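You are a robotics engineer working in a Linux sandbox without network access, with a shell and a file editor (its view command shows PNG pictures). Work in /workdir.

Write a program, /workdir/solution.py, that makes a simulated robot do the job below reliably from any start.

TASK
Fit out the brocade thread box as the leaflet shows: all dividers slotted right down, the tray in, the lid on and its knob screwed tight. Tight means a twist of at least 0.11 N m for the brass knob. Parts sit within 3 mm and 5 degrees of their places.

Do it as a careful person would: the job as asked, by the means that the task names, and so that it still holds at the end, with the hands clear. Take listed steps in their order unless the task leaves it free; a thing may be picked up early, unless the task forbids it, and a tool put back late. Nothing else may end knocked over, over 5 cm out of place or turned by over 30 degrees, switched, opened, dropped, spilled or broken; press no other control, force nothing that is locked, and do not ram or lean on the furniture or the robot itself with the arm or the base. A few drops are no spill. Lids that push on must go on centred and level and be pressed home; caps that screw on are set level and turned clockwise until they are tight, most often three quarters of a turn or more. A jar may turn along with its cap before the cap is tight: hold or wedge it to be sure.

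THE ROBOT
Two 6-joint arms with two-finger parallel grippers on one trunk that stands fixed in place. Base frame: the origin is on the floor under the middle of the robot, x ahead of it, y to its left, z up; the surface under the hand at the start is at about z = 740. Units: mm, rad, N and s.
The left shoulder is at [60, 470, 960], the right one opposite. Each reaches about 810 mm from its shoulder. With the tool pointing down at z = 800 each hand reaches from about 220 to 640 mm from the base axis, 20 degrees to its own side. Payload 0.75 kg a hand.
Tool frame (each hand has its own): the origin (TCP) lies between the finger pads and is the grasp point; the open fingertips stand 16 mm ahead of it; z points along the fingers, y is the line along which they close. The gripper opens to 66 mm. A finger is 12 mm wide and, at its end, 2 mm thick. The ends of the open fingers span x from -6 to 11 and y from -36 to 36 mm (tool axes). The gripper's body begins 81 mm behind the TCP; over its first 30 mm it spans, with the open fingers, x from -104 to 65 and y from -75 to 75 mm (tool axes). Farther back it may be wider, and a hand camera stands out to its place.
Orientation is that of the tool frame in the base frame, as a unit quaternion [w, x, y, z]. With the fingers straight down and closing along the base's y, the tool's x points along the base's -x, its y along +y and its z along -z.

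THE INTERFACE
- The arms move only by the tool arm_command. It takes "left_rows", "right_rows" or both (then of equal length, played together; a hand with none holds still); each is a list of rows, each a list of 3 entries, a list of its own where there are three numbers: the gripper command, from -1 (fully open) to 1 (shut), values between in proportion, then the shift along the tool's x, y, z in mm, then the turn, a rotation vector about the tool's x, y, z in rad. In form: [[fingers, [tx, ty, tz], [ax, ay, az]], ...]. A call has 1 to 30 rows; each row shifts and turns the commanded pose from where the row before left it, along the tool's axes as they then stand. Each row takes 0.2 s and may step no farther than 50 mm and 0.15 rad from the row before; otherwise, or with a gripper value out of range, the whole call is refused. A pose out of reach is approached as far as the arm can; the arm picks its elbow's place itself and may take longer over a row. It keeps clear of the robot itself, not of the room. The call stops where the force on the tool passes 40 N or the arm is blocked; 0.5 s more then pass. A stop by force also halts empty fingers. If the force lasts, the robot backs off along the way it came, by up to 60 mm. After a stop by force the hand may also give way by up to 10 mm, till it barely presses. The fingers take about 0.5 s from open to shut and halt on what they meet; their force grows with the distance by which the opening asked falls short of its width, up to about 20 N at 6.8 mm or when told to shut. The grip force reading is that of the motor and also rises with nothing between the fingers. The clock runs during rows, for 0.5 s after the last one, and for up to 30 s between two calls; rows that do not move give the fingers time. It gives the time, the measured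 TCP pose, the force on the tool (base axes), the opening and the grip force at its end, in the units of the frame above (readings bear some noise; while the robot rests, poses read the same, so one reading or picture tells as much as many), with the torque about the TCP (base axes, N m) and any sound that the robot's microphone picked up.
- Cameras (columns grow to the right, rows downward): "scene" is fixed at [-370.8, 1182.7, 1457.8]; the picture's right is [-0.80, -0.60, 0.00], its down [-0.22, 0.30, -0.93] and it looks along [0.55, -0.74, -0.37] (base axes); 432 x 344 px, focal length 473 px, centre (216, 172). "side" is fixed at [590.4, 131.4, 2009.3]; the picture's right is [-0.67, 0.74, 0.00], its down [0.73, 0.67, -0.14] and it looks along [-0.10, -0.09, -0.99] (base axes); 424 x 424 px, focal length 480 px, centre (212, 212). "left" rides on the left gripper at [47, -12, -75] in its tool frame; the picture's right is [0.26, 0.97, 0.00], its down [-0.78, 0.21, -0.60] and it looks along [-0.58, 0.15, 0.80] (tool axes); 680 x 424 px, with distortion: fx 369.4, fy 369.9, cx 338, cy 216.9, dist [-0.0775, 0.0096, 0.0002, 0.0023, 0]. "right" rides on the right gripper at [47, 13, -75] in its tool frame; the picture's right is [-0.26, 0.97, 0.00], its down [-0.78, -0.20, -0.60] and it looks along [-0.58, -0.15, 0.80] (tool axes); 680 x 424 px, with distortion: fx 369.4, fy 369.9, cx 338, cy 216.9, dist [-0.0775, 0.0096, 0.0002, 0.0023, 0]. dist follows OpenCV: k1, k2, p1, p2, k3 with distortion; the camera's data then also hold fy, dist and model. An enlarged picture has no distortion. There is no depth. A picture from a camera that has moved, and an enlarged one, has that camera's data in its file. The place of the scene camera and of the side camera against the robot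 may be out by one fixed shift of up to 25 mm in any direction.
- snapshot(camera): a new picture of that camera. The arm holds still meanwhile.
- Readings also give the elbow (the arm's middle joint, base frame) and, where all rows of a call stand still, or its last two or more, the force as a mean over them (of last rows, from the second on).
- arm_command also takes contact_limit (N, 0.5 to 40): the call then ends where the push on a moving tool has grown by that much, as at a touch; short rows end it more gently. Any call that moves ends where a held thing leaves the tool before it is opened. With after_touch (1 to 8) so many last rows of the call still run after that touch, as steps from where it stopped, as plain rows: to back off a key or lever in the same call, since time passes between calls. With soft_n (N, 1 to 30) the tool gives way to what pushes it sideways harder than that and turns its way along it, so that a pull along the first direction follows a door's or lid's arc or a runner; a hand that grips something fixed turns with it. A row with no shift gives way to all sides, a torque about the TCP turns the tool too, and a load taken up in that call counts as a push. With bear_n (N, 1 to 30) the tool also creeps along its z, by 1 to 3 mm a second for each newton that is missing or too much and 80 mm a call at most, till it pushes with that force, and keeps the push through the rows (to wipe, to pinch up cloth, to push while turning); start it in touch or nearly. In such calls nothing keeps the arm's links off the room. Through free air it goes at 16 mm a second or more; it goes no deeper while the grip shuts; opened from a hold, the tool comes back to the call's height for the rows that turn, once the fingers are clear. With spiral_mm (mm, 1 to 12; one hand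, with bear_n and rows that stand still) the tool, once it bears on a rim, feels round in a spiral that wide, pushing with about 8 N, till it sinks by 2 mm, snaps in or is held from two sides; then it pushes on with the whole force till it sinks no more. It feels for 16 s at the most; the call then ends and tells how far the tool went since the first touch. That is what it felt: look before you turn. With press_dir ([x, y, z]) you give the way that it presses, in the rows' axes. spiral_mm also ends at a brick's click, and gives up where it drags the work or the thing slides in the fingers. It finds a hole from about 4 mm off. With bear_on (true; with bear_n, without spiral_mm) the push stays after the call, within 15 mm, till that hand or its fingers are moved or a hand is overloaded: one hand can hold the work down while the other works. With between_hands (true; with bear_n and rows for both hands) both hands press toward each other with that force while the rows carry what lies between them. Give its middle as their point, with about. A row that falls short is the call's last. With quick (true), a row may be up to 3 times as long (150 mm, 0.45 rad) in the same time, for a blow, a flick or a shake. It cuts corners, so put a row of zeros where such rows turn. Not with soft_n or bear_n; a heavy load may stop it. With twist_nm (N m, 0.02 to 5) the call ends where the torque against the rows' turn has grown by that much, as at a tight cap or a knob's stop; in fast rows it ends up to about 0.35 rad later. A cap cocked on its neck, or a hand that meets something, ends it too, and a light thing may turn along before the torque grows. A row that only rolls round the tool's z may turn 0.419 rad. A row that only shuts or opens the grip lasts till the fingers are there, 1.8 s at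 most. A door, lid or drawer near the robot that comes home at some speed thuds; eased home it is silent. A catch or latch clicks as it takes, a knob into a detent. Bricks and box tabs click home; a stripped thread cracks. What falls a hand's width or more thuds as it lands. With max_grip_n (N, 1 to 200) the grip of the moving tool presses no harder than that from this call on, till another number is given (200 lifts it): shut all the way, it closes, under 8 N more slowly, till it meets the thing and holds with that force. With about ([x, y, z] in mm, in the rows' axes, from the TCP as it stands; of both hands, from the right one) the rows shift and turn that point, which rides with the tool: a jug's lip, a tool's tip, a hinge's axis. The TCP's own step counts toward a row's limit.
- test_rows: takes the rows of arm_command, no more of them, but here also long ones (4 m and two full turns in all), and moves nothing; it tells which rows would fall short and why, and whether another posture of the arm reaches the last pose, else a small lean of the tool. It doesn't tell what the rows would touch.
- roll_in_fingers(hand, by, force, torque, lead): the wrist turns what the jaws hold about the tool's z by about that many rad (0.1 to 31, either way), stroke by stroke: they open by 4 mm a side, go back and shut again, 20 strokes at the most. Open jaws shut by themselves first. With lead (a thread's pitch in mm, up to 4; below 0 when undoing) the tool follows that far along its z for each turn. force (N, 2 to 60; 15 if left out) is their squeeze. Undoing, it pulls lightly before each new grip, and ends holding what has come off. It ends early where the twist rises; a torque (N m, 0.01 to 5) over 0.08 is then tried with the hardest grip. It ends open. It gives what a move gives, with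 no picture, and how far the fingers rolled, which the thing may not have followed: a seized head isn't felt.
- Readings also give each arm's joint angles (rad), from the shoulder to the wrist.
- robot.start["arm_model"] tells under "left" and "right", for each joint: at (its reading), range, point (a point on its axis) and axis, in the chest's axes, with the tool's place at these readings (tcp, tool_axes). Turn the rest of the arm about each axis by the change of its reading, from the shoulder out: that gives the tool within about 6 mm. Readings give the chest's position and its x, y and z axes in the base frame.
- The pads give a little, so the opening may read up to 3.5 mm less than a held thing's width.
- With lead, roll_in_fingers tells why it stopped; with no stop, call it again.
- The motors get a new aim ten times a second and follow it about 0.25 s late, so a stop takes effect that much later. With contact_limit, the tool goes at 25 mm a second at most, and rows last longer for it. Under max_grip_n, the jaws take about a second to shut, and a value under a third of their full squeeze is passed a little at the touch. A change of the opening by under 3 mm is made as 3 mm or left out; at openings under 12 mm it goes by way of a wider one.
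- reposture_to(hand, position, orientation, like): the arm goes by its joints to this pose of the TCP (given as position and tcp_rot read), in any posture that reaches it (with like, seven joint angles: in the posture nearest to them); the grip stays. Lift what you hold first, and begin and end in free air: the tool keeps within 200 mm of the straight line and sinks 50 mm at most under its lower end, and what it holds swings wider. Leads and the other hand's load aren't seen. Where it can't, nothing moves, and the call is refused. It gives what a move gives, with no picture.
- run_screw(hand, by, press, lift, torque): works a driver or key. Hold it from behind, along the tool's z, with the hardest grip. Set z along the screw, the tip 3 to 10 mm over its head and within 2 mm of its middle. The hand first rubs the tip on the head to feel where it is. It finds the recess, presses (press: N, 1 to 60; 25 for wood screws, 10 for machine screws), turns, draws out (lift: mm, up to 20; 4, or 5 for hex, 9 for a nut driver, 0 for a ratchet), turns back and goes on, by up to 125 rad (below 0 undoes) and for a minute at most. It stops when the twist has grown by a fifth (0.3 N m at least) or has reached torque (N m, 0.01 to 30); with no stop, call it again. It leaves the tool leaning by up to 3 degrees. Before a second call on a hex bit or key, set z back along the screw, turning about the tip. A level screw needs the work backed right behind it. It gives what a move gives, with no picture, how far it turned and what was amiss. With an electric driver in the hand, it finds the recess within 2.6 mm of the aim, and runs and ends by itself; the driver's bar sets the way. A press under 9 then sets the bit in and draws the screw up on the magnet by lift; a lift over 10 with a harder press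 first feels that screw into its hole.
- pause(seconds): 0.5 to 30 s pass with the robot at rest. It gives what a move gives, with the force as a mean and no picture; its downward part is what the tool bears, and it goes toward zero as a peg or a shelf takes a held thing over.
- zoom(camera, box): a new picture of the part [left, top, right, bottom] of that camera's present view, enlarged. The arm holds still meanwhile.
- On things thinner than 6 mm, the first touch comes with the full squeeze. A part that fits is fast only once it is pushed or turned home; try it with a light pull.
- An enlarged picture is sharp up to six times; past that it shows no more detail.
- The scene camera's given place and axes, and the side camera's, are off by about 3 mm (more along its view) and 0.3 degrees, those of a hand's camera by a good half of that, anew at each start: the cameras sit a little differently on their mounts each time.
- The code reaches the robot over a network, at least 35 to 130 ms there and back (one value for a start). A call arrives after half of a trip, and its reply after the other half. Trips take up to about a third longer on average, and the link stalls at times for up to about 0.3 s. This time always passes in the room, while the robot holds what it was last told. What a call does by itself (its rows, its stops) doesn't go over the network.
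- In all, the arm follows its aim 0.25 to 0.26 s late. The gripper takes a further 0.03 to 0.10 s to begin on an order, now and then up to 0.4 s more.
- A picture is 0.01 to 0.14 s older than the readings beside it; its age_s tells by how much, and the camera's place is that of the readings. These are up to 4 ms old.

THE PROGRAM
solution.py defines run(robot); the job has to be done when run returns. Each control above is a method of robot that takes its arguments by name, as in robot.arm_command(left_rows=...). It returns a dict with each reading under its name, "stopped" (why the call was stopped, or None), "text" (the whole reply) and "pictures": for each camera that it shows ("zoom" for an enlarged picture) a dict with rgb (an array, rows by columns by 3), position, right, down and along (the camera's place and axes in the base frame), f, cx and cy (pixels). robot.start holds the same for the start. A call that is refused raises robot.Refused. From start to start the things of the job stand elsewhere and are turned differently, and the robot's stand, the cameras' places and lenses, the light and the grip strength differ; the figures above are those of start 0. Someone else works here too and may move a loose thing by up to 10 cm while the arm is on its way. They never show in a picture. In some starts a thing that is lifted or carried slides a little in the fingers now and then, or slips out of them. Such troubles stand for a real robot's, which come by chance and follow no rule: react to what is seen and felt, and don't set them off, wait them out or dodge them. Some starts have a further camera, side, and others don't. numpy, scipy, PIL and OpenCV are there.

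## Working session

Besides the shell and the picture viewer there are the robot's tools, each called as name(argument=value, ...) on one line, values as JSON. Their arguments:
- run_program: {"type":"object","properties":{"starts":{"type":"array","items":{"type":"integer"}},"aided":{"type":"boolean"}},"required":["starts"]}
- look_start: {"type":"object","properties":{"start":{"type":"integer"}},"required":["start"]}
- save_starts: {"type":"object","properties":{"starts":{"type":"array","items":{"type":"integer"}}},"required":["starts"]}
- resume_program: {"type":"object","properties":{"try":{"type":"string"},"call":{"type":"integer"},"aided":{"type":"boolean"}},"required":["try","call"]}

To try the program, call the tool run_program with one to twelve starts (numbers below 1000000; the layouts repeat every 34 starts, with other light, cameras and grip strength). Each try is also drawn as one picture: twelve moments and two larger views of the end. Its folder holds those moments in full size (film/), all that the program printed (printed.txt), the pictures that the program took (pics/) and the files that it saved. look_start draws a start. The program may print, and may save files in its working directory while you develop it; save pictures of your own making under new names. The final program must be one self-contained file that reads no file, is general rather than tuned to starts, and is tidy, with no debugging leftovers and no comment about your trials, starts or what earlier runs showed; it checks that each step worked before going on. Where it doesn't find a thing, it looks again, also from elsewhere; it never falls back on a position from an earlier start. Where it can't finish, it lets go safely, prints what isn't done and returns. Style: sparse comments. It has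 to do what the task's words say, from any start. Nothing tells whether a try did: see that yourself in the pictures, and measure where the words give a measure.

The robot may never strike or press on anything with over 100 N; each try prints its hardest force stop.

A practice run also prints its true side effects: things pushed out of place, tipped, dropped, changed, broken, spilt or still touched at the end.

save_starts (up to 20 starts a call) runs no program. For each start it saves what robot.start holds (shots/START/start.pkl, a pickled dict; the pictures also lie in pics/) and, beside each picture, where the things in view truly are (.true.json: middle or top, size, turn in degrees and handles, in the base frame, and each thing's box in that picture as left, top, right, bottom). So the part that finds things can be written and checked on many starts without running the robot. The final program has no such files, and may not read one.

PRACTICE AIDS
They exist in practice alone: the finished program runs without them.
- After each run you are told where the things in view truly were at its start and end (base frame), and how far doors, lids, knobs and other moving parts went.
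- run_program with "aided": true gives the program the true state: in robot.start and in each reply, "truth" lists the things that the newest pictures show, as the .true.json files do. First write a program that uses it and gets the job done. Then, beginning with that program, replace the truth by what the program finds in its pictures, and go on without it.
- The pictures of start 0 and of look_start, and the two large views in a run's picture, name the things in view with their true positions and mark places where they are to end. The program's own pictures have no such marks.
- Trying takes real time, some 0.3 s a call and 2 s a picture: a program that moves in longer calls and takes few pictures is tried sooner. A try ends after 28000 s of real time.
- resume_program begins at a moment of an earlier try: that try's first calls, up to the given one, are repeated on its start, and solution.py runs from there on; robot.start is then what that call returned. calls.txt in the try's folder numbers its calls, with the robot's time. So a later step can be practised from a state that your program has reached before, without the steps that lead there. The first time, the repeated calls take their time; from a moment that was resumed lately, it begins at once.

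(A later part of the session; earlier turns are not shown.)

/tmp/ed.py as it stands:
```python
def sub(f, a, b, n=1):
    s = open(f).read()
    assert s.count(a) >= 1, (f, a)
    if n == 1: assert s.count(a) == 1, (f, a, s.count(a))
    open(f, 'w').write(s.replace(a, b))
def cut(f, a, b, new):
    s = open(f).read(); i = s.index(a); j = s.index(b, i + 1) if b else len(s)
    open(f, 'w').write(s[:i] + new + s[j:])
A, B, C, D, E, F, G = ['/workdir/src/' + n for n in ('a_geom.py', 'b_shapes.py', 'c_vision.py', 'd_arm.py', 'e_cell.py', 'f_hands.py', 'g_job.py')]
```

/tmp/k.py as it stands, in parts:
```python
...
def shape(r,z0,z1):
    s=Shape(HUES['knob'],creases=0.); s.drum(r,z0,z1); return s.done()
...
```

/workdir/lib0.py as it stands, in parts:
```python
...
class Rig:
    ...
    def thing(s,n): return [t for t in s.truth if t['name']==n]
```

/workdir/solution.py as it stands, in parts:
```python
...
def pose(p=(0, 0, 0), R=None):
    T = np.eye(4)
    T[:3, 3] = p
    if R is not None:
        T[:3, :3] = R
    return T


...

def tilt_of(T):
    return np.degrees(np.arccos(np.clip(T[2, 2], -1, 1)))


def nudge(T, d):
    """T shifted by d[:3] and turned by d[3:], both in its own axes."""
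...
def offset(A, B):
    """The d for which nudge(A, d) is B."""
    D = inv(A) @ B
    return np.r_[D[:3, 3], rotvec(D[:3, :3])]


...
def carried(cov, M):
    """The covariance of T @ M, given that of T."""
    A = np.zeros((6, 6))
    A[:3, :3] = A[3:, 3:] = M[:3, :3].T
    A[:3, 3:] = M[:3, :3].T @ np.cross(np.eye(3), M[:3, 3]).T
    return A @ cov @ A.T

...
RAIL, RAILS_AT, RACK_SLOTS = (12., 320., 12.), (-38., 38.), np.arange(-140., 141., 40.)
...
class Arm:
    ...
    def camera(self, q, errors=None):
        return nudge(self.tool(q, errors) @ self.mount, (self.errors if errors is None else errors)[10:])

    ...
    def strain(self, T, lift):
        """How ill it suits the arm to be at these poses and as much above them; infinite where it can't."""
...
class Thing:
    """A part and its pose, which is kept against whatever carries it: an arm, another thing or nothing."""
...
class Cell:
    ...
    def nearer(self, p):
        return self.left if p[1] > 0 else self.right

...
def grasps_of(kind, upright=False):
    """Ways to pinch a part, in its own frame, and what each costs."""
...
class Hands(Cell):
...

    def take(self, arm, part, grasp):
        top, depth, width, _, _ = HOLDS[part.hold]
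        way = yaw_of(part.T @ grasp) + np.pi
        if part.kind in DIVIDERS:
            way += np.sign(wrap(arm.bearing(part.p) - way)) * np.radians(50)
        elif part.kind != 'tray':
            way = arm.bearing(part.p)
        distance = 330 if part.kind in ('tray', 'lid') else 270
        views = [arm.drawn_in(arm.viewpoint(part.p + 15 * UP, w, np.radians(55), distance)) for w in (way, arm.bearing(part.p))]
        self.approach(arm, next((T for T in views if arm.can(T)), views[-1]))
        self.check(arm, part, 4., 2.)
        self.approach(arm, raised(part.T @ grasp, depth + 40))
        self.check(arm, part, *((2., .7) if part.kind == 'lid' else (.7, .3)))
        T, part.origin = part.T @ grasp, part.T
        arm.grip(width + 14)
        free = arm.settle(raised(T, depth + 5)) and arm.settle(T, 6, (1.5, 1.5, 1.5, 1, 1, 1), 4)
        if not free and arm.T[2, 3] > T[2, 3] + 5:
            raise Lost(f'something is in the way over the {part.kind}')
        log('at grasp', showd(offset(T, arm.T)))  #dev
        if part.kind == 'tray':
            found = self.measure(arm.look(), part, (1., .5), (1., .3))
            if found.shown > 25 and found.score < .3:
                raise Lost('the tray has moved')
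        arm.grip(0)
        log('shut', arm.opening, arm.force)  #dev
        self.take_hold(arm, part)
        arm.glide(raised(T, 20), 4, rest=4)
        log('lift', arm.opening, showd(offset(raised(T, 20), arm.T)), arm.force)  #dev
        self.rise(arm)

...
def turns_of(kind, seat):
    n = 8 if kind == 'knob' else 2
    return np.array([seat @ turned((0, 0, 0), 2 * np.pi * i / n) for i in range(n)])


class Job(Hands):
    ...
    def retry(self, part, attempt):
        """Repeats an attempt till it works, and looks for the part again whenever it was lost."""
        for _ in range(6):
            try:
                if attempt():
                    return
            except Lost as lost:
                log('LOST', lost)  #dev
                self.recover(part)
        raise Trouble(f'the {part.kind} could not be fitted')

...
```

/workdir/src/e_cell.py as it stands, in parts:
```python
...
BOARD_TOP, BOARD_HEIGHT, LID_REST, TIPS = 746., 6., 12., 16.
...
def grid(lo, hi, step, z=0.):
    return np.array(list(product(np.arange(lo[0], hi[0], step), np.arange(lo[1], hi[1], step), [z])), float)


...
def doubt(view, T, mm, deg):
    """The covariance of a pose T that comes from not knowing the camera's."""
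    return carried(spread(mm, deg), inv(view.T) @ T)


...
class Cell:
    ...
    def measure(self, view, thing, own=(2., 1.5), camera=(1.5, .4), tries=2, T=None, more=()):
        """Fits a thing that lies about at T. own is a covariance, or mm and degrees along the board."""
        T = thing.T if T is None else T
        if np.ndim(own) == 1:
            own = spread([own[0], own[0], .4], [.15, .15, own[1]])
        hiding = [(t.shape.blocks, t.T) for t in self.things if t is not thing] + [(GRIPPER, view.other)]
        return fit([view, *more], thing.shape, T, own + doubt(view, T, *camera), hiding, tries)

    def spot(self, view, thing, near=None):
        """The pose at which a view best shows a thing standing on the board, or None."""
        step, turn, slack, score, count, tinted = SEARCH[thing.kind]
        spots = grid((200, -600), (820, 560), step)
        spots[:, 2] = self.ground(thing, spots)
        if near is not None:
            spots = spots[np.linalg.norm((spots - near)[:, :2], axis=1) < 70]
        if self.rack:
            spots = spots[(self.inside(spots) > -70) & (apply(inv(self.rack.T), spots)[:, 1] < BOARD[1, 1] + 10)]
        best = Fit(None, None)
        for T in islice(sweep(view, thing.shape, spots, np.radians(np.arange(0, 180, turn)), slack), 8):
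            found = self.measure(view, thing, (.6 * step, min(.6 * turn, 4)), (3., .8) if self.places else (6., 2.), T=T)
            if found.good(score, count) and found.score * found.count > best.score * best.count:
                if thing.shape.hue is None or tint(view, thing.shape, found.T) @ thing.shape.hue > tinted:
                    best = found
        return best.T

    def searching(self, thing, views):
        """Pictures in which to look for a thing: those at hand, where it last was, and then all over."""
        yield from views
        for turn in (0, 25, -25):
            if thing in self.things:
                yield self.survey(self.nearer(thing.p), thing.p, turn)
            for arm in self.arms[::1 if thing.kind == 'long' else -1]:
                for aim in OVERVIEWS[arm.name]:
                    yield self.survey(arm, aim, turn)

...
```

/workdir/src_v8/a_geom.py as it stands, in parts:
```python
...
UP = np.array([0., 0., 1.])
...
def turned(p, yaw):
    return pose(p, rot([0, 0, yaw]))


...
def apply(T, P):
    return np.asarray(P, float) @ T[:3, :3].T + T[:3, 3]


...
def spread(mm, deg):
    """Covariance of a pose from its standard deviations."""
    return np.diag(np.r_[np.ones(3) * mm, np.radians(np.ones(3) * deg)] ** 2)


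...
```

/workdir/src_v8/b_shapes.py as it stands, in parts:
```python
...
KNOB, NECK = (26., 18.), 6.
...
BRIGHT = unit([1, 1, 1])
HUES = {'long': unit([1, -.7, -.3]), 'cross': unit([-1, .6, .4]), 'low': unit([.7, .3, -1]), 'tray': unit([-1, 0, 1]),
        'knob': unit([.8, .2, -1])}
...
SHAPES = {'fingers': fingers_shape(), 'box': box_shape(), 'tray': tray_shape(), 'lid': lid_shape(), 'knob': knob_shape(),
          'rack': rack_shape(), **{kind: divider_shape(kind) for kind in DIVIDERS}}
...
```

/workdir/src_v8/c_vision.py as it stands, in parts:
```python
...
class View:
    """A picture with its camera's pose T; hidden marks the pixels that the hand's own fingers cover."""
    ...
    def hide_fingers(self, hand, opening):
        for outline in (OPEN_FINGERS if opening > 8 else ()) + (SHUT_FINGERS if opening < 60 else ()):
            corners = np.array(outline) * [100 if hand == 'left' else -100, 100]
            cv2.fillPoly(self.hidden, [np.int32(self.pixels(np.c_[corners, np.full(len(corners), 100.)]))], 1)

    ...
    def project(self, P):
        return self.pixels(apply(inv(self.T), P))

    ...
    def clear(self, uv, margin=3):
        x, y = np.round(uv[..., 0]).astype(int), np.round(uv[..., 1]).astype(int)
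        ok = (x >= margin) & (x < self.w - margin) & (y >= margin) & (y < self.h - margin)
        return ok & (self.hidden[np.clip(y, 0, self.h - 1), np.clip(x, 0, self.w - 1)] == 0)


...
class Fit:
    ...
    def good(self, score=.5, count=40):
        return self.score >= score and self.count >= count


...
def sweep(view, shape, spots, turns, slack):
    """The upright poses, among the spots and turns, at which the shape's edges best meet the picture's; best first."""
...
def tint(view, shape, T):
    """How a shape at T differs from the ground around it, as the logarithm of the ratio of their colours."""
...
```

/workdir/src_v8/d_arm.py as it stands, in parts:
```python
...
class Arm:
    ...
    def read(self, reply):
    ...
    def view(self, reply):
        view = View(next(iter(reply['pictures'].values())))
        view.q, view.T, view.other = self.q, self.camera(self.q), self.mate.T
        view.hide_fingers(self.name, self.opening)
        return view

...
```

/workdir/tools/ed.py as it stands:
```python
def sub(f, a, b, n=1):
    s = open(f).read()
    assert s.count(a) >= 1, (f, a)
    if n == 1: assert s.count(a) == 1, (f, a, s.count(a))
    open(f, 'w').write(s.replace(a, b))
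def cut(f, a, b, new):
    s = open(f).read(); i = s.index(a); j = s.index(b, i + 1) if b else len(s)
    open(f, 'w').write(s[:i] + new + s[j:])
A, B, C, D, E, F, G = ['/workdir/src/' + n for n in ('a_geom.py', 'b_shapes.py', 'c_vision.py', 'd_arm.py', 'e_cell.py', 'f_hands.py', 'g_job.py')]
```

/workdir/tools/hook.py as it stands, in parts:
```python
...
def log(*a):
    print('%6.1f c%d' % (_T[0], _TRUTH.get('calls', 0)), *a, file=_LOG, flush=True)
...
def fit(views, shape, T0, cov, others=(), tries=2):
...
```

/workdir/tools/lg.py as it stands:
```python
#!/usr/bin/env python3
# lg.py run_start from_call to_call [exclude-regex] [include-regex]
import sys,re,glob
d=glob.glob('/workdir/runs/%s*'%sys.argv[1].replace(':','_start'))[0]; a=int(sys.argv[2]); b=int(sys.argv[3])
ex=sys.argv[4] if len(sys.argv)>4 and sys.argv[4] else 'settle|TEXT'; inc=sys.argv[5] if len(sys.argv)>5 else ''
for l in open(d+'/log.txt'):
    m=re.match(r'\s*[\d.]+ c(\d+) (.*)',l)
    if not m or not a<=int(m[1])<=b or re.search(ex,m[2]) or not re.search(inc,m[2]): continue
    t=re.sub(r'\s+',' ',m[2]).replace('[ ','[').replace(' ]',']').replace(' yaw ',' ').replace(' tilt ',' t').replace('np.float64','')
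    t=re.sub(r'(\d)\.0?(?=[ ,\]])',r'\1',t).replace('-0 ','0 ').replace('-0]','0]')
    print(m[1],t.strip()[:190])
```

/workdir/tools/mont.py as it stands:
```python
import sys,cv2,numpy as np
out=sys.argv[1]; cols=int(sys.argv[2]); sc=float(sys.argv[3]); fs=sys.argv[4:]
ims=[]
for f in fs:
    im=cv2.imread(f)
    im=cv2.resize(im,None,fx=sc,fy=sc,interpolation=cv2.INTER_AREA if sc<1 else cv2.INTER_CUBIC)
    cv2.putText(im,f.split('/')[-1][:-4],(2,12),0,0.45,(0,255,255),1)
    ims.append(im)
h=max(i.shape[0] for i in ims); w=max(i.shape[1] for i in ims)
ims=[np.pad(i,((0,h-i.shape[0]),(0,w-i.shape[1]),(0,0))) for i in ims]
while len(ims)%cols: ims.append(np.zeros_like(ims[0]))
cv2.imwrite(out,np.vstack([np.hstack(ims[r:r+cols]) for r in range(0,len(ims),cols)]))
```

```bash
cd /workdir; python3 tools/lg.py 050:162 0 3000 'settle|TEXT|stroke|knob 0\.[0-3]' | cut -c1-150 | head -40; ls runs/050_start162/v*.jpg | head -4
```

```text
552 fit v095 knob 0.64/29/34 [355.6 67.2 825.2] 0.1 t0.3 step [-0.4 3.2 -1.3] [0.3 0.1 0.1] true [361, 71] 829 17 0
552 fit v095 knob 0.62/22/34 [398.9 45.6 825.4] -0.2 t0.2 step [-1.1 1.6 -1.1] [0.2 0.1 -0.2] true [361, 71] 829 17 0
552 fit v095 knob 0.57/20/34 [379.7 80.4 825.3] 0 t0.1 step [-0.3 0.4 -1.2] [0.1 0.1 0] true [361, 71] 829 17 0
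552 fit v095 knob 0.62/24/34 [321.2 31.1 827.5] -0.2 t0.2 step [1.2 -0.9 1] [-0.1 -0.1 -0.2] true [361, 71] 829 17 0
552 fit v095 knob 0.58/24/34 [427.8 21.5 826.3] -0.2 t0.1 step [-0.2 1.5 -0.2] [0.1 0 -0.2] true [361, 71] 829 17 0
555 fit v096 knob 0.65/27/34 [354.4 67 827.4] -0.1 t0.5 step [2.4 -5 0.9] [-0.4 -0.2 -0.1] true [361, 71] 829 17 0
555 fit v096 knob 0.54/21/34 [394.8 49.2 826.5] -0.3 t0.1 step [-1.2 1.2 0] [0.1 0 -0.3] true [361, 71] 829 17 0
555 CHECKPOINT 555 knob
556 LEANS knob [0, 0, 0] [0, 0, 0] [0, 0] [0] [0]
556 ===== knob left cost 1.2 lean 0
559 fit v097 knob 0.75/29/34 [354.4 66.7 826.6] 0.3 t0 step [-0.4 0.1 0.1] [0 0 0.3] true [361, 71] 829 17 0
562 fit v098 knob 0.69/31/34 [354.9 66.2 825.4] 0.3 t0 step [0.5 -0.4 -1.1] [0 0 0] true [361, 71] 829 17 0
568 at grasp [0.6 0.3 0.6] [0 0.1 -0.2]
569 shut 25 [1.1 -2 -0.1]
570 lift 25 [2.7 0.6 2.6] [0.1 0.6 -0.1] [-0.4 1.1 -2.7]
580 KNOB stood [-20.7 28.2 -0.1] t0.6 [-3.1 3.1 -0.3] 25 true (array([-21, 26, 10]), 0, [388, 36, 828], 0)
587 pinch 25 [0.7 0.4 0.1] [0 0 0]
591 pinch 25.4 [-0.5 0.6 -0.5] [-0.2 -0.1 0]
605 fit v100 lid 0.68/85/110 [381.3 31 816] 71.9 t0 step [1.4 0.5 -0.5] [0 0 0.5] true [388, 36] 818 -107 0
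614 KNOB over [0.3 -1.8 14.6] t0.3 [-2.5 3 -1.2] 25.4 true (array([0, -2, 25]), 1, [388, 36, 828], 0)
617 KNOB down [0.1 -0.7 6.1] t0.5 [0.1 1 0.5] 25 true (array([0, 0, 16]), 0, [388, 35, 828], 0)
620 KNOB turned [-0.1 -0.4 5.7] t0.6 [0.5 0.8 -0.7] 25 true (array([0, 0, 16]), 0, [388, 35, 828], 0)
625 tug 174 lift 2 [0.1 0.16 0.82] [-0.9 1.1 -2.4]
628 KNOB caught [-0.1 -0.8 5.8] t0.4 [2.7 -4 2.2] 25 true (array([0, 0, 16]), 0, [388, 35, 828], 0)
629 LEANS caught [0, 0, 0] [0, 0, 0] [0, 0] [0] [0]
670 STOPPED arm_command stopped in row 9 (left hand): the torque grew by the amount asked; the commanded pose is now the measured one
687 tighten [-0.02, -0.01, 0.02] [0.13 0.12 0.13 0.15 0.21 0.2 0.19 0.3]
702 fit v110 lid 0.66/86/112 [381.8 30.1 816] 71.5 t0 step [-0.7 -0.7 -0.5] [0 0 -0.5] true [388, 35] 818 -108 0
708 fit v114 box 0.76/24/34 [381.5 29.4 744.5] 71.2 t0 step [-0.7 0 0] [0 0 -0.3] true [388, 35] 746 -107 0
708 fit v114 box 0.76/24/34 [380.9 29.4 745.3] 71.6 t0.1 step [-1 0.6 0.8] [0 -0.1 0.1] true [388, 35] 746 -107 0
708 fit v114 lid 0.71/95/140 [381 30.3 813.8] 71.4 t0.4 step [-0.1 0.8 -2.7] [0.1 0.4 -0.1] true [388, 35] 818 -108 0
713 fit v115 box 0.68/80/91 [381.8 30.6 742.2] 71.8 t0.5 step [0.5 0.1 -2.3] [-0.2 -0.4 0.3] true [388, 35] 746 -107 0
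713 fit v115 lid 0.56/47/115 [380.9 29.7 815.6] 71.5 t0.4 step [-0.5 0.4 1.4] [0.2 0 -0.2] true [388, 35] 818 -108 0
713 LID? [-2 1.7] [381.8 30.1 744.5] 71.5 t0 [381.4 30.1 742.2] 71.8 t0.0
713 CHECKPOINT 713 end
714 LEANS end [0, 0, 0] [0, 0, 0] [0, 0] [0] [0]
717 fit v116 rack 0.82/203/219 [476.9 271.8 741] -84.3 t0.4 step [-0.6 -4.5 -2.2] [-0.3 0.2 0.1]
724 pinched rack 12.1 [-0.6 -1.3 -1] [0.2 -0.1 0.1] [1.1 -0.2 0]
727 dragged [547.1 288.7 741.9] -90.9 t0.5 aim [554.7 292.4 743] -90.7 t0 12.1 [-6.7 -1.4 0.6]
732 LEANS tidied [0, 0, 0] [0, 0, 0] [0, 0] [0] [0]
runs/050_start162/v095.jpg
runs/050_start162/v096.jpg
runs/050_start162/v097.jpg
runs/050_start162/v098.jpg
```

```bash
cd /workdir && sed -n 1,30p tools/dev.py; cat > /tmp/t1.py <<'EOF'
import glob,pickle,re,sys,cv2,numpy as np
exec(''.join(l for f in sorted(glob.glob('/workdir/src/[a-g]_*.py')) for l in open(f) if '#dev' not in l))
np.set_printoptions(precision=2,suppress=True)
def load(f):
    d=pickle.load(open(f,'rb')); pic=dict(d['pic']); pic['rgb']=cv2.imdecode(pic['rgb'],1); v=View(pic); v.T=d['T']; v.hide_fingers(d['hand'],d['opening']); return v,d
rows=[]
for run in sorted(glob.glob('/workdir/runs/04[39]_*')+glob.glob('/workdir/runs/050*')):
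    for l in open(run+'/log.txt'):
        m=re.search(r'fit (v\d+) knob ([\d.]+)/(\d+)/\d+ \[([^\]]*)\].*true \[([^\]]*)\] ([\d.]+)',l)
        if m and float(m[2])>.5 and int(m[3])>=18:
            p=np.array(m[4].split(),float); t=np.array(m[5].split(','),float)
            v,d=load(f'{run}/{m[1]}.pkl'); T=turned(p,0)
            rows.append((np.linalg.norm(p[:2]-t)<18,p[2]>800,float(m[2]),tint(v,SHAPES['knob'],T)@HUES['knob'],tint(v,SHAPES['knob'],T)@BRIGHT))
r=np.array(rows)
for true in (1,0):
    for lid in (0,1):
        x=r[(r[:,0]==true)&(r[:,1]==lid)]
        if len(x): print('true',true,'lid',lid,len(x),'hue',np.percentile(x[:,3],[0,5,50,95,100]),'bright',np.percentile(x[:,4],[0,5,50,95,100]))
EOF
python3 /tmp/t1.py; rm -f /tmp/m.png; python3 tools/mont.py /tmp/m.png 2 0.9 runs/050_start162/v09[5-6].jpg
```

```text
import sys,glob,pickle,os,time,json
sys.path.append("/workdir")
for f in sorted(glob.glob('/workdir/src/[a-g]_*.py')): exec(compile(open(f).read(),f,'exec'))
np.set_printoptions(precision=2,suppress=True,linewidth=200)
def draw(view,items,sc=1):
    im=cv2.resize(view.rgb[:,:,::-1].astype(np.uint8),None,fx=sc,fy=sc,interpolation=cv2.INTER_CUBIC)
    for it in items:
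        e=Edges(view,it[0],it[1],it[3] if len(it)>3 else ())
        for p in e.uv: cv2.circle(im,tuple(np.rint(((p+.5)*sc-.5)*16).astype(int)),14,it[2],-1,cv2.LINE_AA,4)
    return im
def sheet(ims,cols,out='/tmp/m.png',sc=1):
    ims=[cv2.resize(i,None,fx=sc,fy=sc,interpolation=cv2.INTER_AREA) if sc!=1 else i for i in ims]
    h=max(i.shape[0] for i in ims); w=max(i.shape[1] for i in ims)
    ims=[np.pad(i,((0,h-i.shape[0]),(0,w-i.shape[1]),(0,0))) for i in ims]
    while len(ims)%cols: ims.append(np.zeros_like(ims[0]))
    cv2.imwrite(out,np.vstack([np.hstack(ims[r:r+cols]) for r in range(0,len(ims),cols)]))
def camcov(view,T,mm,deg):
    # covariance of T (own axes) from a camera that is off by mm and deg
    M=inv(T)@view.T; p=M[:3,3]; A=np.eye(6); A[:3,3:]=np.cross(p,np.eye(3)).T
    return A@spread(mm,deg)@A.T
def residuals(view,shape,T,others=(),gate=2.5):
    e=Edges(view,shape,T,others); strength,slope=e.profiles(7); top,frac=peaks(slope); where=np.arange(-7,8)+frac
    merit=top*strength*np.exp(-.5*(where/gate)**2); k=merit.argmax(1); r=np.arange(len(k))
    return e,where[r,k],merit[r,k]
def geomfit(items,make,params,iters=4):
    # items: [view,T,others]; make(dict)->shape with same point count
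    names=list(params); n=len(names)
    for it in range(iters):
        S=make(params); dP=[]
        for k in names:
true 1 lid 0 94 hue [-0.1   0.    0.83  0.95  1.  ] bright [-2.71 -2.02 -0.68  0.34  0.55]
true 1 lid 1 4 hue [-0.09 -0.08 -0.    0.81  0.96] bright [-0.43 -0.21  1.06  1.18  1.19]
true 0 lid 0 2 hue [0.   0.   0.01 0.02 0.02] bright [-0.08 -0.08 -0.04 -0.    0.  ]
true 0 lid 1 5 hue [0.1  0.1  0.14 0.25 0.27] bright [-0.91 -0.76 -0.05  0.34  0.41]
```

View /tmp/m.png

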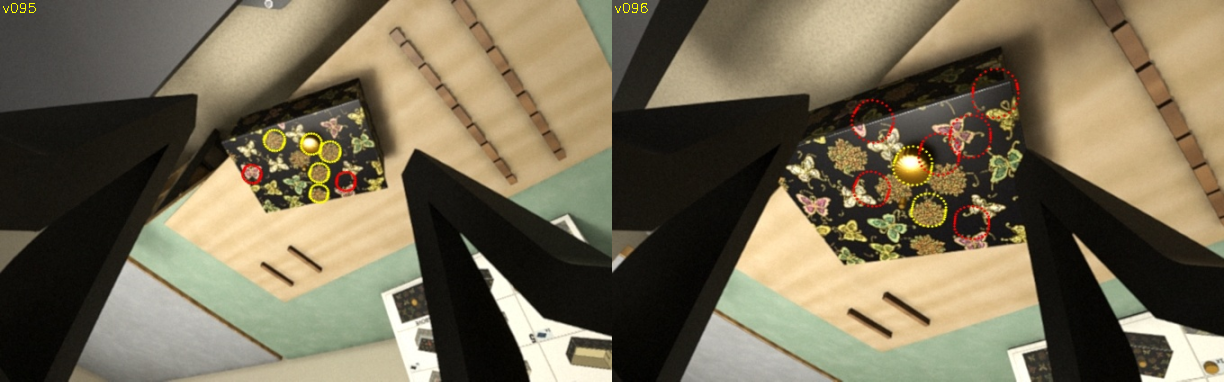

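```bash
cd /workdir && cat > /tmp/t2.py <<'EOF'
import glob,pickle,re,sys,cv2,numpy as np
exec(''.join(l for f in sorted(glob.glob('/workdir/src/[a-g]_*.py')) for l in open(f) if '#dev' not in l))
np.set_printoptions(precision=3,suppress=True)
def load(f):
    d=pickle.load(open(f,'rb')); pic=dict(d['pic']); pic['rgb']=cv2.imdecode(pic['rgb'],1); v=View(pic); v.T=d['T']; v.hide_fingers(d['hand'],d['opening']); return v,d
def speckle(view, p, radius):
    P = p + grid((-radius, -radius), (radius, radius), .5)
    uv = view.project(P[np.linalg.norm(P - p, axis=1) < radius])
    x, y = np.rint(uv[view.clear(uv)]).astype(int).T
    gray = view.smooth.mean(2)
    size = np.linalg.norm(uv - uv.mean(0), axis=1).max()
    even = cv2.medianBlur(gray.astype(np.uint8), 2 * int(size / 4 + 1) + 1).astype(float)
    return np.median((np.abs(gray - even) / (even + 25))[y, x]), size
T_,F_=[],[]
for run in sorted(glob.glob('/workdir/runs/04[39]_*')+glob.glob('/workdir/runs/050*')):
    txt=open(run+'/log.txt').read(); n=0
    for l in txt.split('\n'):
        m=re.search(r'fit (v\d+) knob ([\d.]+)/(\d+)/\d+ \[([^\]]*)\].*true \[([^\]]*)\] ([\d.]+)',l)
        if m and float(m[2])>.5 and int(m[3])>=18:
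            p=np.array(m[4].split(),float); t=np.array(m[5].split(','),float)
            v,d=load(f'{run}/{m[1]}.pkl')
            if np.linalg.norm(p[:2]-t)<18: T_.append(speckle(v,p+17*UP,9)+(p[2]>800,))
        m=re.search(r'fit (v\d+) lid ([\d.]+)/(\d+)/\d+ \[([^\]]*)\] yaw (\S+)',l)
        if m and float(m[2])>.65 and int(m[3])>70 and n<3:
            p=np.array(m[4].split(),float); v,d=load(f'{run}/{m[1]}.pkl')
            if v.dist.any() and p[2]<770:
                n+=1
                L=turned(p,np.radians(float(m[5]))); spots=apply(L,grid((-95,-65),(95,65),4,10.))
                for T in islice(sweep(v,SHAPES['knob'],spots,[0.],3),8):
                    f=fit([v],SHAPES['knob'],T,spread([2.4,2.4,.4],[.15,.15,4])+doubt(v,T,3.,.8))
                    if f.good(.52,18): F_.append(speckle(v,f.T[:3,3]+17*UP,9)+(f.score,))
T_,F_=np.array(T_),np.array(F_)
for lo,hi in ((0,7.5),(7.5,10),(10,20),(20,200)):
    for name,x in (('true',T_),('false',F_)):
        y=x[(x[:,1]>=lo)&(x[:,1]<hi)]
        if len(y): print(lo,hi,name,len(y),np.percentile(y[:,0],[0,5,50,95,100]))
print(T_[T_[:,2]>0]); print(np.percentile(F_[:,2],[50,95,100]))
EOF
python3 /tmp/t2.py
```

```text
0 7.5 true 12 [0.002 0.003 0.009 0.034 0.039]
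0 7.5 false 199 [0.011 0.02  0.044 0.084 0.121]
7.5 10 true 6 [0.003 0.003 0.004 0.029 0.036]
7.5 10 false 17 [0.039 0.041 0.055 0.076 0.09 ]
10 20 true 18 [0.01  0.01  0.012 0.019 0.02 ]
20 200 true 62 [0.022 0.027 0.043 0.065 0.073]
[[ 0.012  7.482  1.   ]
 [ 0.015 14.196  1.   ]
 [ 0.039 60.103  1.   ]
 [ 0.059 74.359  1.   ]]
[0.741 0.809 0.842]
```

```bash
cd /workdir && cat > /tmp/e5.py <<'EOF'
exec(open('/workdir/tools/ed.py').read())
open(C, 'a').write('''

def speckle(view, p, radius):
    """How finely the brightness varies within a level disc about p."""
    uv = view.project(p + radius * np.array([(x, y, 0) for x, y in product(np.linspace(-1, 1, 31), repeat=2) if x * x + y * y < 1]))
    x, y = np.clip(np.rint(uv), 0, [view.w - 1, view.h - 1]).astype(int).T
    gray = view.smooth.mean(2)
    even = cv2.medianBlur(gray.astype(np.uint8), 2 * int(np.ptp(uv, axis=0).max() / 8 + 1) + 1).astype(float)
    return np.median((np.abs(gray - even) / (even + 25))[y, x])
''')
cut(E, "        best = Fit(None, None)", "    def searching", '''        best, high = Fit(None, None), spots[:, 2] > self.floor + LID_REST + 1
        for places, aloft in ((spots[~high], False), (spots[high], True)):
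            for T in islice(sweep(view, thing.shape, places, np.radians(np.arange(0, 180, turn)), slack), 8):
                found = self.measure(view, thing, (.6 * step, min(.6 * turn, 4)), (3., .8) if self.places else (6., 2.), T=T)
                if not found.good(score, count) or found.score * found.count <= best.score * best.count:
                    continue
                # The brocade has round flowers of the knob's size and colour.
                if aloft and thing is self.knob and speckle(view, apply(found.T, KNOB[1] * UP), 9.) > .03:
                    continue
                if thing.shape.hue is None or tint(view, thing.shape, found.T) @ thing.shape.hue > tinted:
                    best = found
        return best.T

''')
EOF
python3 /tmp/e5.py; cat > /tmp/t3.py <<'EOF'
import glob,pickle,re,sys,cv2,numpy as np
exec(''.join(l for f in sorted(glob.glob('/workdir/src/[a-g]_*.py')) for l in open(f) if '#dev' not in l))
np.set_printoptions(precision=3,suppress=True)
def load(f):
    d=pickle.load(open(f,'rb')); pic=dict(d['pic']); pic['rgb']=cv2.imdecode(pic['rgb'],1); v=View(pic); v.T=d['T']; v.hide_fingers(d['hand'],d['opening']); return v,d
L=turned((381.3,30.5,816.5),np.radians(71.6)); spots=apply(L,grid((-95,-65),(95,65),4,10.))
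for f in ['050_start162/v095','050_start162/v096']+['049_start162/v%03d'%i for i in range(98,104)]:
    v,d=load('/workdir/runs/%s.pkl'%f); out=[]
    for T in islice(sweep(v,SHAPES['knob'],spots,[0.],3),8):
        g=fit([v],SHAPES['knob'],T,spread([2.4,2.4,.4],[.15,.15,4])+doubt(v,T,3.,.8))
        if g.good(.45,15): out.append('%s%.2f/%d s%.3f'%('*' if np.linalg.norm(g.T[:2,3]-(355,67))<10 else '',g.score,g.count,speckle(v,apply(g.T,18*UP),9.)))
    print(f,out)
print(list(sweep(v,SHAPES['knob'],spots[:0],[0.],3)))
EOF
python3 /tmp/t3.py
```

```text
050_start162/v095 ['*0.66/30 s0.011', '0.62/21 s0.029', '0.56/20 s0.029', '0.62/30 s0.025', '0.73/28 s0.034', '0.57/23 s0.033', '0.72/28 s0.034']
050_start162/v096 ['*0.66/27 s0.015', '0.48/21 s0.082', '0.54/21 s0.058']
049_start162/v098 ['*0.60/27 s0.019', '0.61/19 s0.032', '0.54/22 s0.025', '0.66/29 s0.024', '0.52/23 s0.027']
049_start162/v099 ['*0.76/29 s0.027', '0.71/29 s0.030', '0.72/32 s0.041', '0.53/22 s0.037']
049_start162/v100 ['0.57/23 s0.037', '0.64/22 s0.039', '0.74/26 s0.040', '0.46/21 s0.099']
049_start162/v101 ['*0.75/33 s0.009', '0.74/29 s0.049', '0.60/25 s0.040', '0.51/27 s0.058']
049_start162/v102 ['*0.94/34 s0.017', '0.45/16 s0.019', '0.63/26 s0.018', '0.57/23 s0.016']
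049_start162/v103 ['0.66/23 s0.031', '0.55/18 s0.028', '0.68/29 s0.029', '*0.74/32 s0.027', '0.56/24 s0.044', '0.72/28 s0.041']
[]
```

```bash
cd /workdir && cat > mkfinal.sh <<'EOF'
#!/bin/sh
cd /workdir; cat src/[a-g]_*.py | grep -v '#dev' > solution.py; python3 -m py_compile solution.py
EOF
chmod +x mkfinal.sh; ./mkfinal.sh; wc -l solution.py; grep -n 'log(\|tell(\|checkpoint\|leans(\|open(\|showd\|_tb' solution.py; python3 - <<'EOF'
import ast,builtins,re,symtable
src=open('/workdir/solution.py').read(); t=ast.parse(src)
g={}; exec(src,g)
def walk(s):
    for x in s.get_symbols():
        if x.is_global() and x.is_referenced() and x.get_name() not in g and not hasattr(builtins,x.get_name()): print('undefined',x.get_name())
        if s.get_type()=='function' and x.is_local() and not x.is_referenced() and not x.is_parameter() and not x.get_name().startswith('_') and not any(c.lookup(x.get_name()) for c in s.get_children() if x.get_name() in c.get_identifiers()): print('unused local',s.get_name(),x.get_name())
    for c in s.get_children(): walk(c)
walk(symtable.symtable(src,'s','exec'))
for n in set(re.findall(r'def (\w+)',src))|{k for k in g if k.isupper()}:
    if len(re.findall(r'\b'+n+r'\b',src))<2: print('unused',n)
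for n in set(re.findall(r'self\.(\w+)',src)):
    if len(re.findall(r'\b'+n+r'\b',src))<2: print('unused attr',n)
print(max(map(len,src.split('\n'))), sum(len(l)>130 for l in src.split('\n')))
EOF
grep -n -B2 -A2 '^# -----' solution.py | head -60; python3 - <<'EOF'
import re
s=open('/workdir/solution.py').read()
print(len(re.findall(r'\n\n\n\n',s)), [m.start() for m in re.finditer(r'\n\n\n +\S',s)])
EOF
```

```text
1904 solution.py
504:        log = np.log(view.smooth + 25)
554:        colours.append(np.log(view.smooth[y, x] + 8))
undefined kind
undefined y
undefined x
unused local rows grip
unused local travel a
unused local misses errors
unused local misses boxes
unused local survey p
unused local cards_beside first
unused local cards_beside i
unused local take top
unused local take distance
unused local efforts grasps
unused local efforts costs
unused local barred depth
unused local barred width
unused local fitting_costs grasps
unused local box_places mask
unused local retry lost
unused local fit_part taken
unused run
unused tilt_of
141 9
13-
14-
15:# ---------------------------------------------------------------- geometry
16-
17-def unit(v):
--
113-    return A @ cov @ A.T
114-
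115:# ---------------------------------------------------------------- the parts
116-
117-BOX = np.array([200., 140., 78.])
--
297-                    [(-28, -45, -81), (30, 45, -60)], [(-104, -75, -220), (65, 75, -81)]], float)
298-
299:# ---------------------------------------------------------------- vision
300-
301-# What the left hand's fingers cover of its own camera's view, at unit distance; the right hand is its mirror image.
--
566-
567-
568:# ---------------------------------------------------------------- the arms
569-
570-JOINTS = [0, 1, 3, 4, 5, 6]
--
850-
851-
852:# ---------------------------------------------------------------- the work cell
853-
854-BOARD_TOP, BOARD_HEIGHT, LID_REST, TIPS = 746., 6., 12., 16.
--
1145-
1146-
1147:# ---------------------------------------------------------------- handling
1148-
1149-IN_HAND, STEADY, SLID = spread([2., 1., 2.], [1., 3., 1.]), spread([.8, .5, .8], [.5, 1.5, .4]), spread([5., 1., 5.], [1., 8., 2.])
--
1546-
1547-
1548:# ---------------------------------------------------------------- the job
1549-
1550-# The near end of the rack's outer rail, by which the board is drawn, and the radius at which its friction acts.
0 []
```

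```bash
cd /workdir && cat > /tmp/e6.py <<'EOF'
exec(open('/workdir/tools/ed.py').read())
sub(A, """def tilt_of(T):
    return np.degrees(np.arccos(np.clip(T[2, 2], -1, 1)))


""", "")
open('/workdir/tools/hook.py', 'a').write("def tilt_of(T): return np.degrees(np.arccos(np.clip(T[2, 2], -1, 1)))\n")
for f in (B, C):
    s = open(f).read().lstrip('\n'); open(f, 'w').write('\n\n' + s)
for f in (A, B, C, D, E, F, G):
    s = open(f).read().rstrip('\n'); open(f, 'w').write(s + '\n')
sub(F, """    def take(self, arm, part, grasp):
        top, depth, width, _, _""", """    def take(self, arm, part, grasp):
        _, depth, width, _, _""")
sub(G, """                log('LOST', lost)  #dev
""", """                log('LOST', lost)  #dev
                print(f'Looking for the {part.kind} again: {lost}.')
""")
EOF
python3 /tmp/e6.py && ./mkfinal.sh && grep -c tilt_of solution.py; awk 'length>130 {print FILENAME": "FNR": "$0}' solution.py; rm -rf src_v9; cp -r src src_v9; cp solution.py final_a.py
```

```text
0
solution.py: 432:     return np.pad(top, ((0, 0), (1, 1))), np.pad(np.clip(.5 * (a - c) / np.minimum(a - 2 * b + c, -1e-6), -.5, .5), ((0, 0), (1, 1)))
solution.py: 559:     uv = view.project(p + radius * np.array([(x, y, 0) for x, y in product(np.linspace(-1, 1, 31), repeat=2) if x * x + y * y < 1]))
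solution.py: 746:             n = int(8 * max(np.linalg.norm(steps[:, :3], axis=1).max() / 32, np.linalg.norm(steps[:, 3:], axis=1).max() / .11)) + 2
solution.py: 924:         return np.array([W @ offset(arm.camera(q, errors[arm]) @ Z, boxes[k]) for (arm, q, k, Z, _), W in zip(sightings, weights)])
solution.py: 1080:                 self.things += [self.rack] + [Thing(kind, T @ pose((0, y, 0)), self.rack) for (_, kind, _), y in zip(cards, RACK_SLOTS)]
solution.py: 1147: IN_HAND, STEADY, SLID = spread([2., 1., 2.], [1., 3., 1.]), spread([.8, .5, .8], [.5, 1.5, .4]), spread([5., 1., 5.], [1., 8., 2.])
solution.py: 1289:                 found = max(found, self.measure(view, part, carried(SLID, pads), (.3, .1), 4), key=lambda f: f.score - .1 * (f is not found))
solution.py: 1734:         fitters = [arm for arm in self.arms if np.isfinite(arm.strain(seats[:, None] @ grasps_of(part.hold, upright)[0], 30)).any()]
solution.py: 1793:         seats = turns_of(part.kind, max(free, key=lambda s: np.linalg.norm(apply(base.T, s[:3, 3]) - self.nearer(part.p).mate.shoulder)))
```

```bash
cd /workdir && cat > /tmp/e7.py <<'EOF'
exec(open('/workdir/tools/ed.py').read())
sub(C, """    return np.pad(top, ((0, 0), (1, 1))), np.pad(np.clip(.5 * (a - c) / np.minimum(a - 2 * b + c, -1e-6), -.5, .5), ((0, 0), (1, 1)))
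""", """    fraction = np.clip(.5 * (a - c) / np.minimum(a - 2 * b + c, -1e-6), -.5, .5)
    return np.pad(top, ((0, 0), (1, 1))), np.pad(fraction, ((0, 0), (1, 1)))
""")
sub(C, """    uv = view.project(p + radius * np.array([(x, y, 0) for x, y in product(np.linspace(-1, 1, 31), repeat=2) if x * x + y * y < 1]))
""", """    disc = np.array([(x, y, 0) for x, y in product(np.linspace(-1, 1, 31), repeat=2) if x * x + y * y < 1])
    uv = view.project(p + radius * disc)
""")
sub(D, """            n = int(8 * max(np.linalg.norm(steps[:, :3], axis=1).max() / 32, np.linalg.norm(steps[:, 3:], axis=1).max() / .11)) + 2
""", """            shift, turn = np.linalg.norm(steps.reshape(-1, 2, 3), axis=2).max(0)
            n = int(8 * max(shift / 32, turn / .11)) + 2
""")
sub(E, """        return np.array([W @ offset(arm.camera(q, errors[arm]) @ Z, boxes[k]) for (arm, q, k, Z, _), W in zip(sightings, weights)])
""", """        return np.array([W @ offset(arm.camera(q, errors[arm]) @ Z, boxes[k])
                         for (arm, q, k, Z, _), W in zip(sightings, weights)])
""")
sub(E, """                self.things += [self.rack] + [Thing(kind, T @ pose((0, y, 0)), self.rack) for (_, kind, _), y in zip(cards, RACK_SLOTS)]
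""", """                self.things.append(self.rack)
                self.things += [Thing(kind, T @ pose((0, y, 0)), self.rack) for (_, kind, _), y in zip(cards, RACK_SLOTS)]
""")
sub(F, """IN_HAND, STEADY, SLID = spread([2., 1., 2.], [1., 3., 1.]), spread([.8, .5, .8], [.5, 1.5, .4]), spread([5., 1., 5.], [1., 8., 2.])
""", """IN_HAND = spread([2., 1., 2.], [1., 3., 1.])
STEADY = spread([.8, .5, .8], [.5, 1.5, .4])
SLID = spread([5., 1., 5.], [1., 8., 2.])
""")
sub(F, """                found = max(found, self.measure(view, part, carried(SLID, pads), (.3, .1), 4), key=lambda f: f.score - .1 * (f is not found))
""", """                slid = self.measure(view, part, carried(SLID, pads), (.3, .1), 4)
                found = slid if slid.score > found.score + .1 else found
""")
sub(G, """        fitters = [arm for arm in self.arms if np.isfinite(arm.strain(seats[:, None] @ grasps_of(part.hold, upright)[0], 30)).any()]
""", """        fittings = seats[:, None] @ grasps_of(part.hold, upright)[0]
        fitters = [arm for arm in self.arms if np.isfinite(arm.strain(fittings, 30)).any()]
""")
sub(G, """        seats = turns_of(part.kind, max(free, key=lambda s: np.linalg.norm(apply(base.T, s[:3, 3]) - self.nearer(part.p).mate.shoulder)))
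""", """        watcher = self.nearer(part.p).mate.shoulder
        seats = turns_of(part.kind, max(free, key=lambda s: np.linalg.norm(apply(base.T, s[:3, 3]) - watcher)))
""")
EOF
python3 /tmp/e7.py && ./mkfinal.sh && awk 'length>130' solution.py | wc -l; rm -rf src_v9; cp -r src src_v9; cp solution.py final_a.py; md5sum solution.py
```

```text
0
7e686f09252e2997d174d7ae275febc0  solution.py
```

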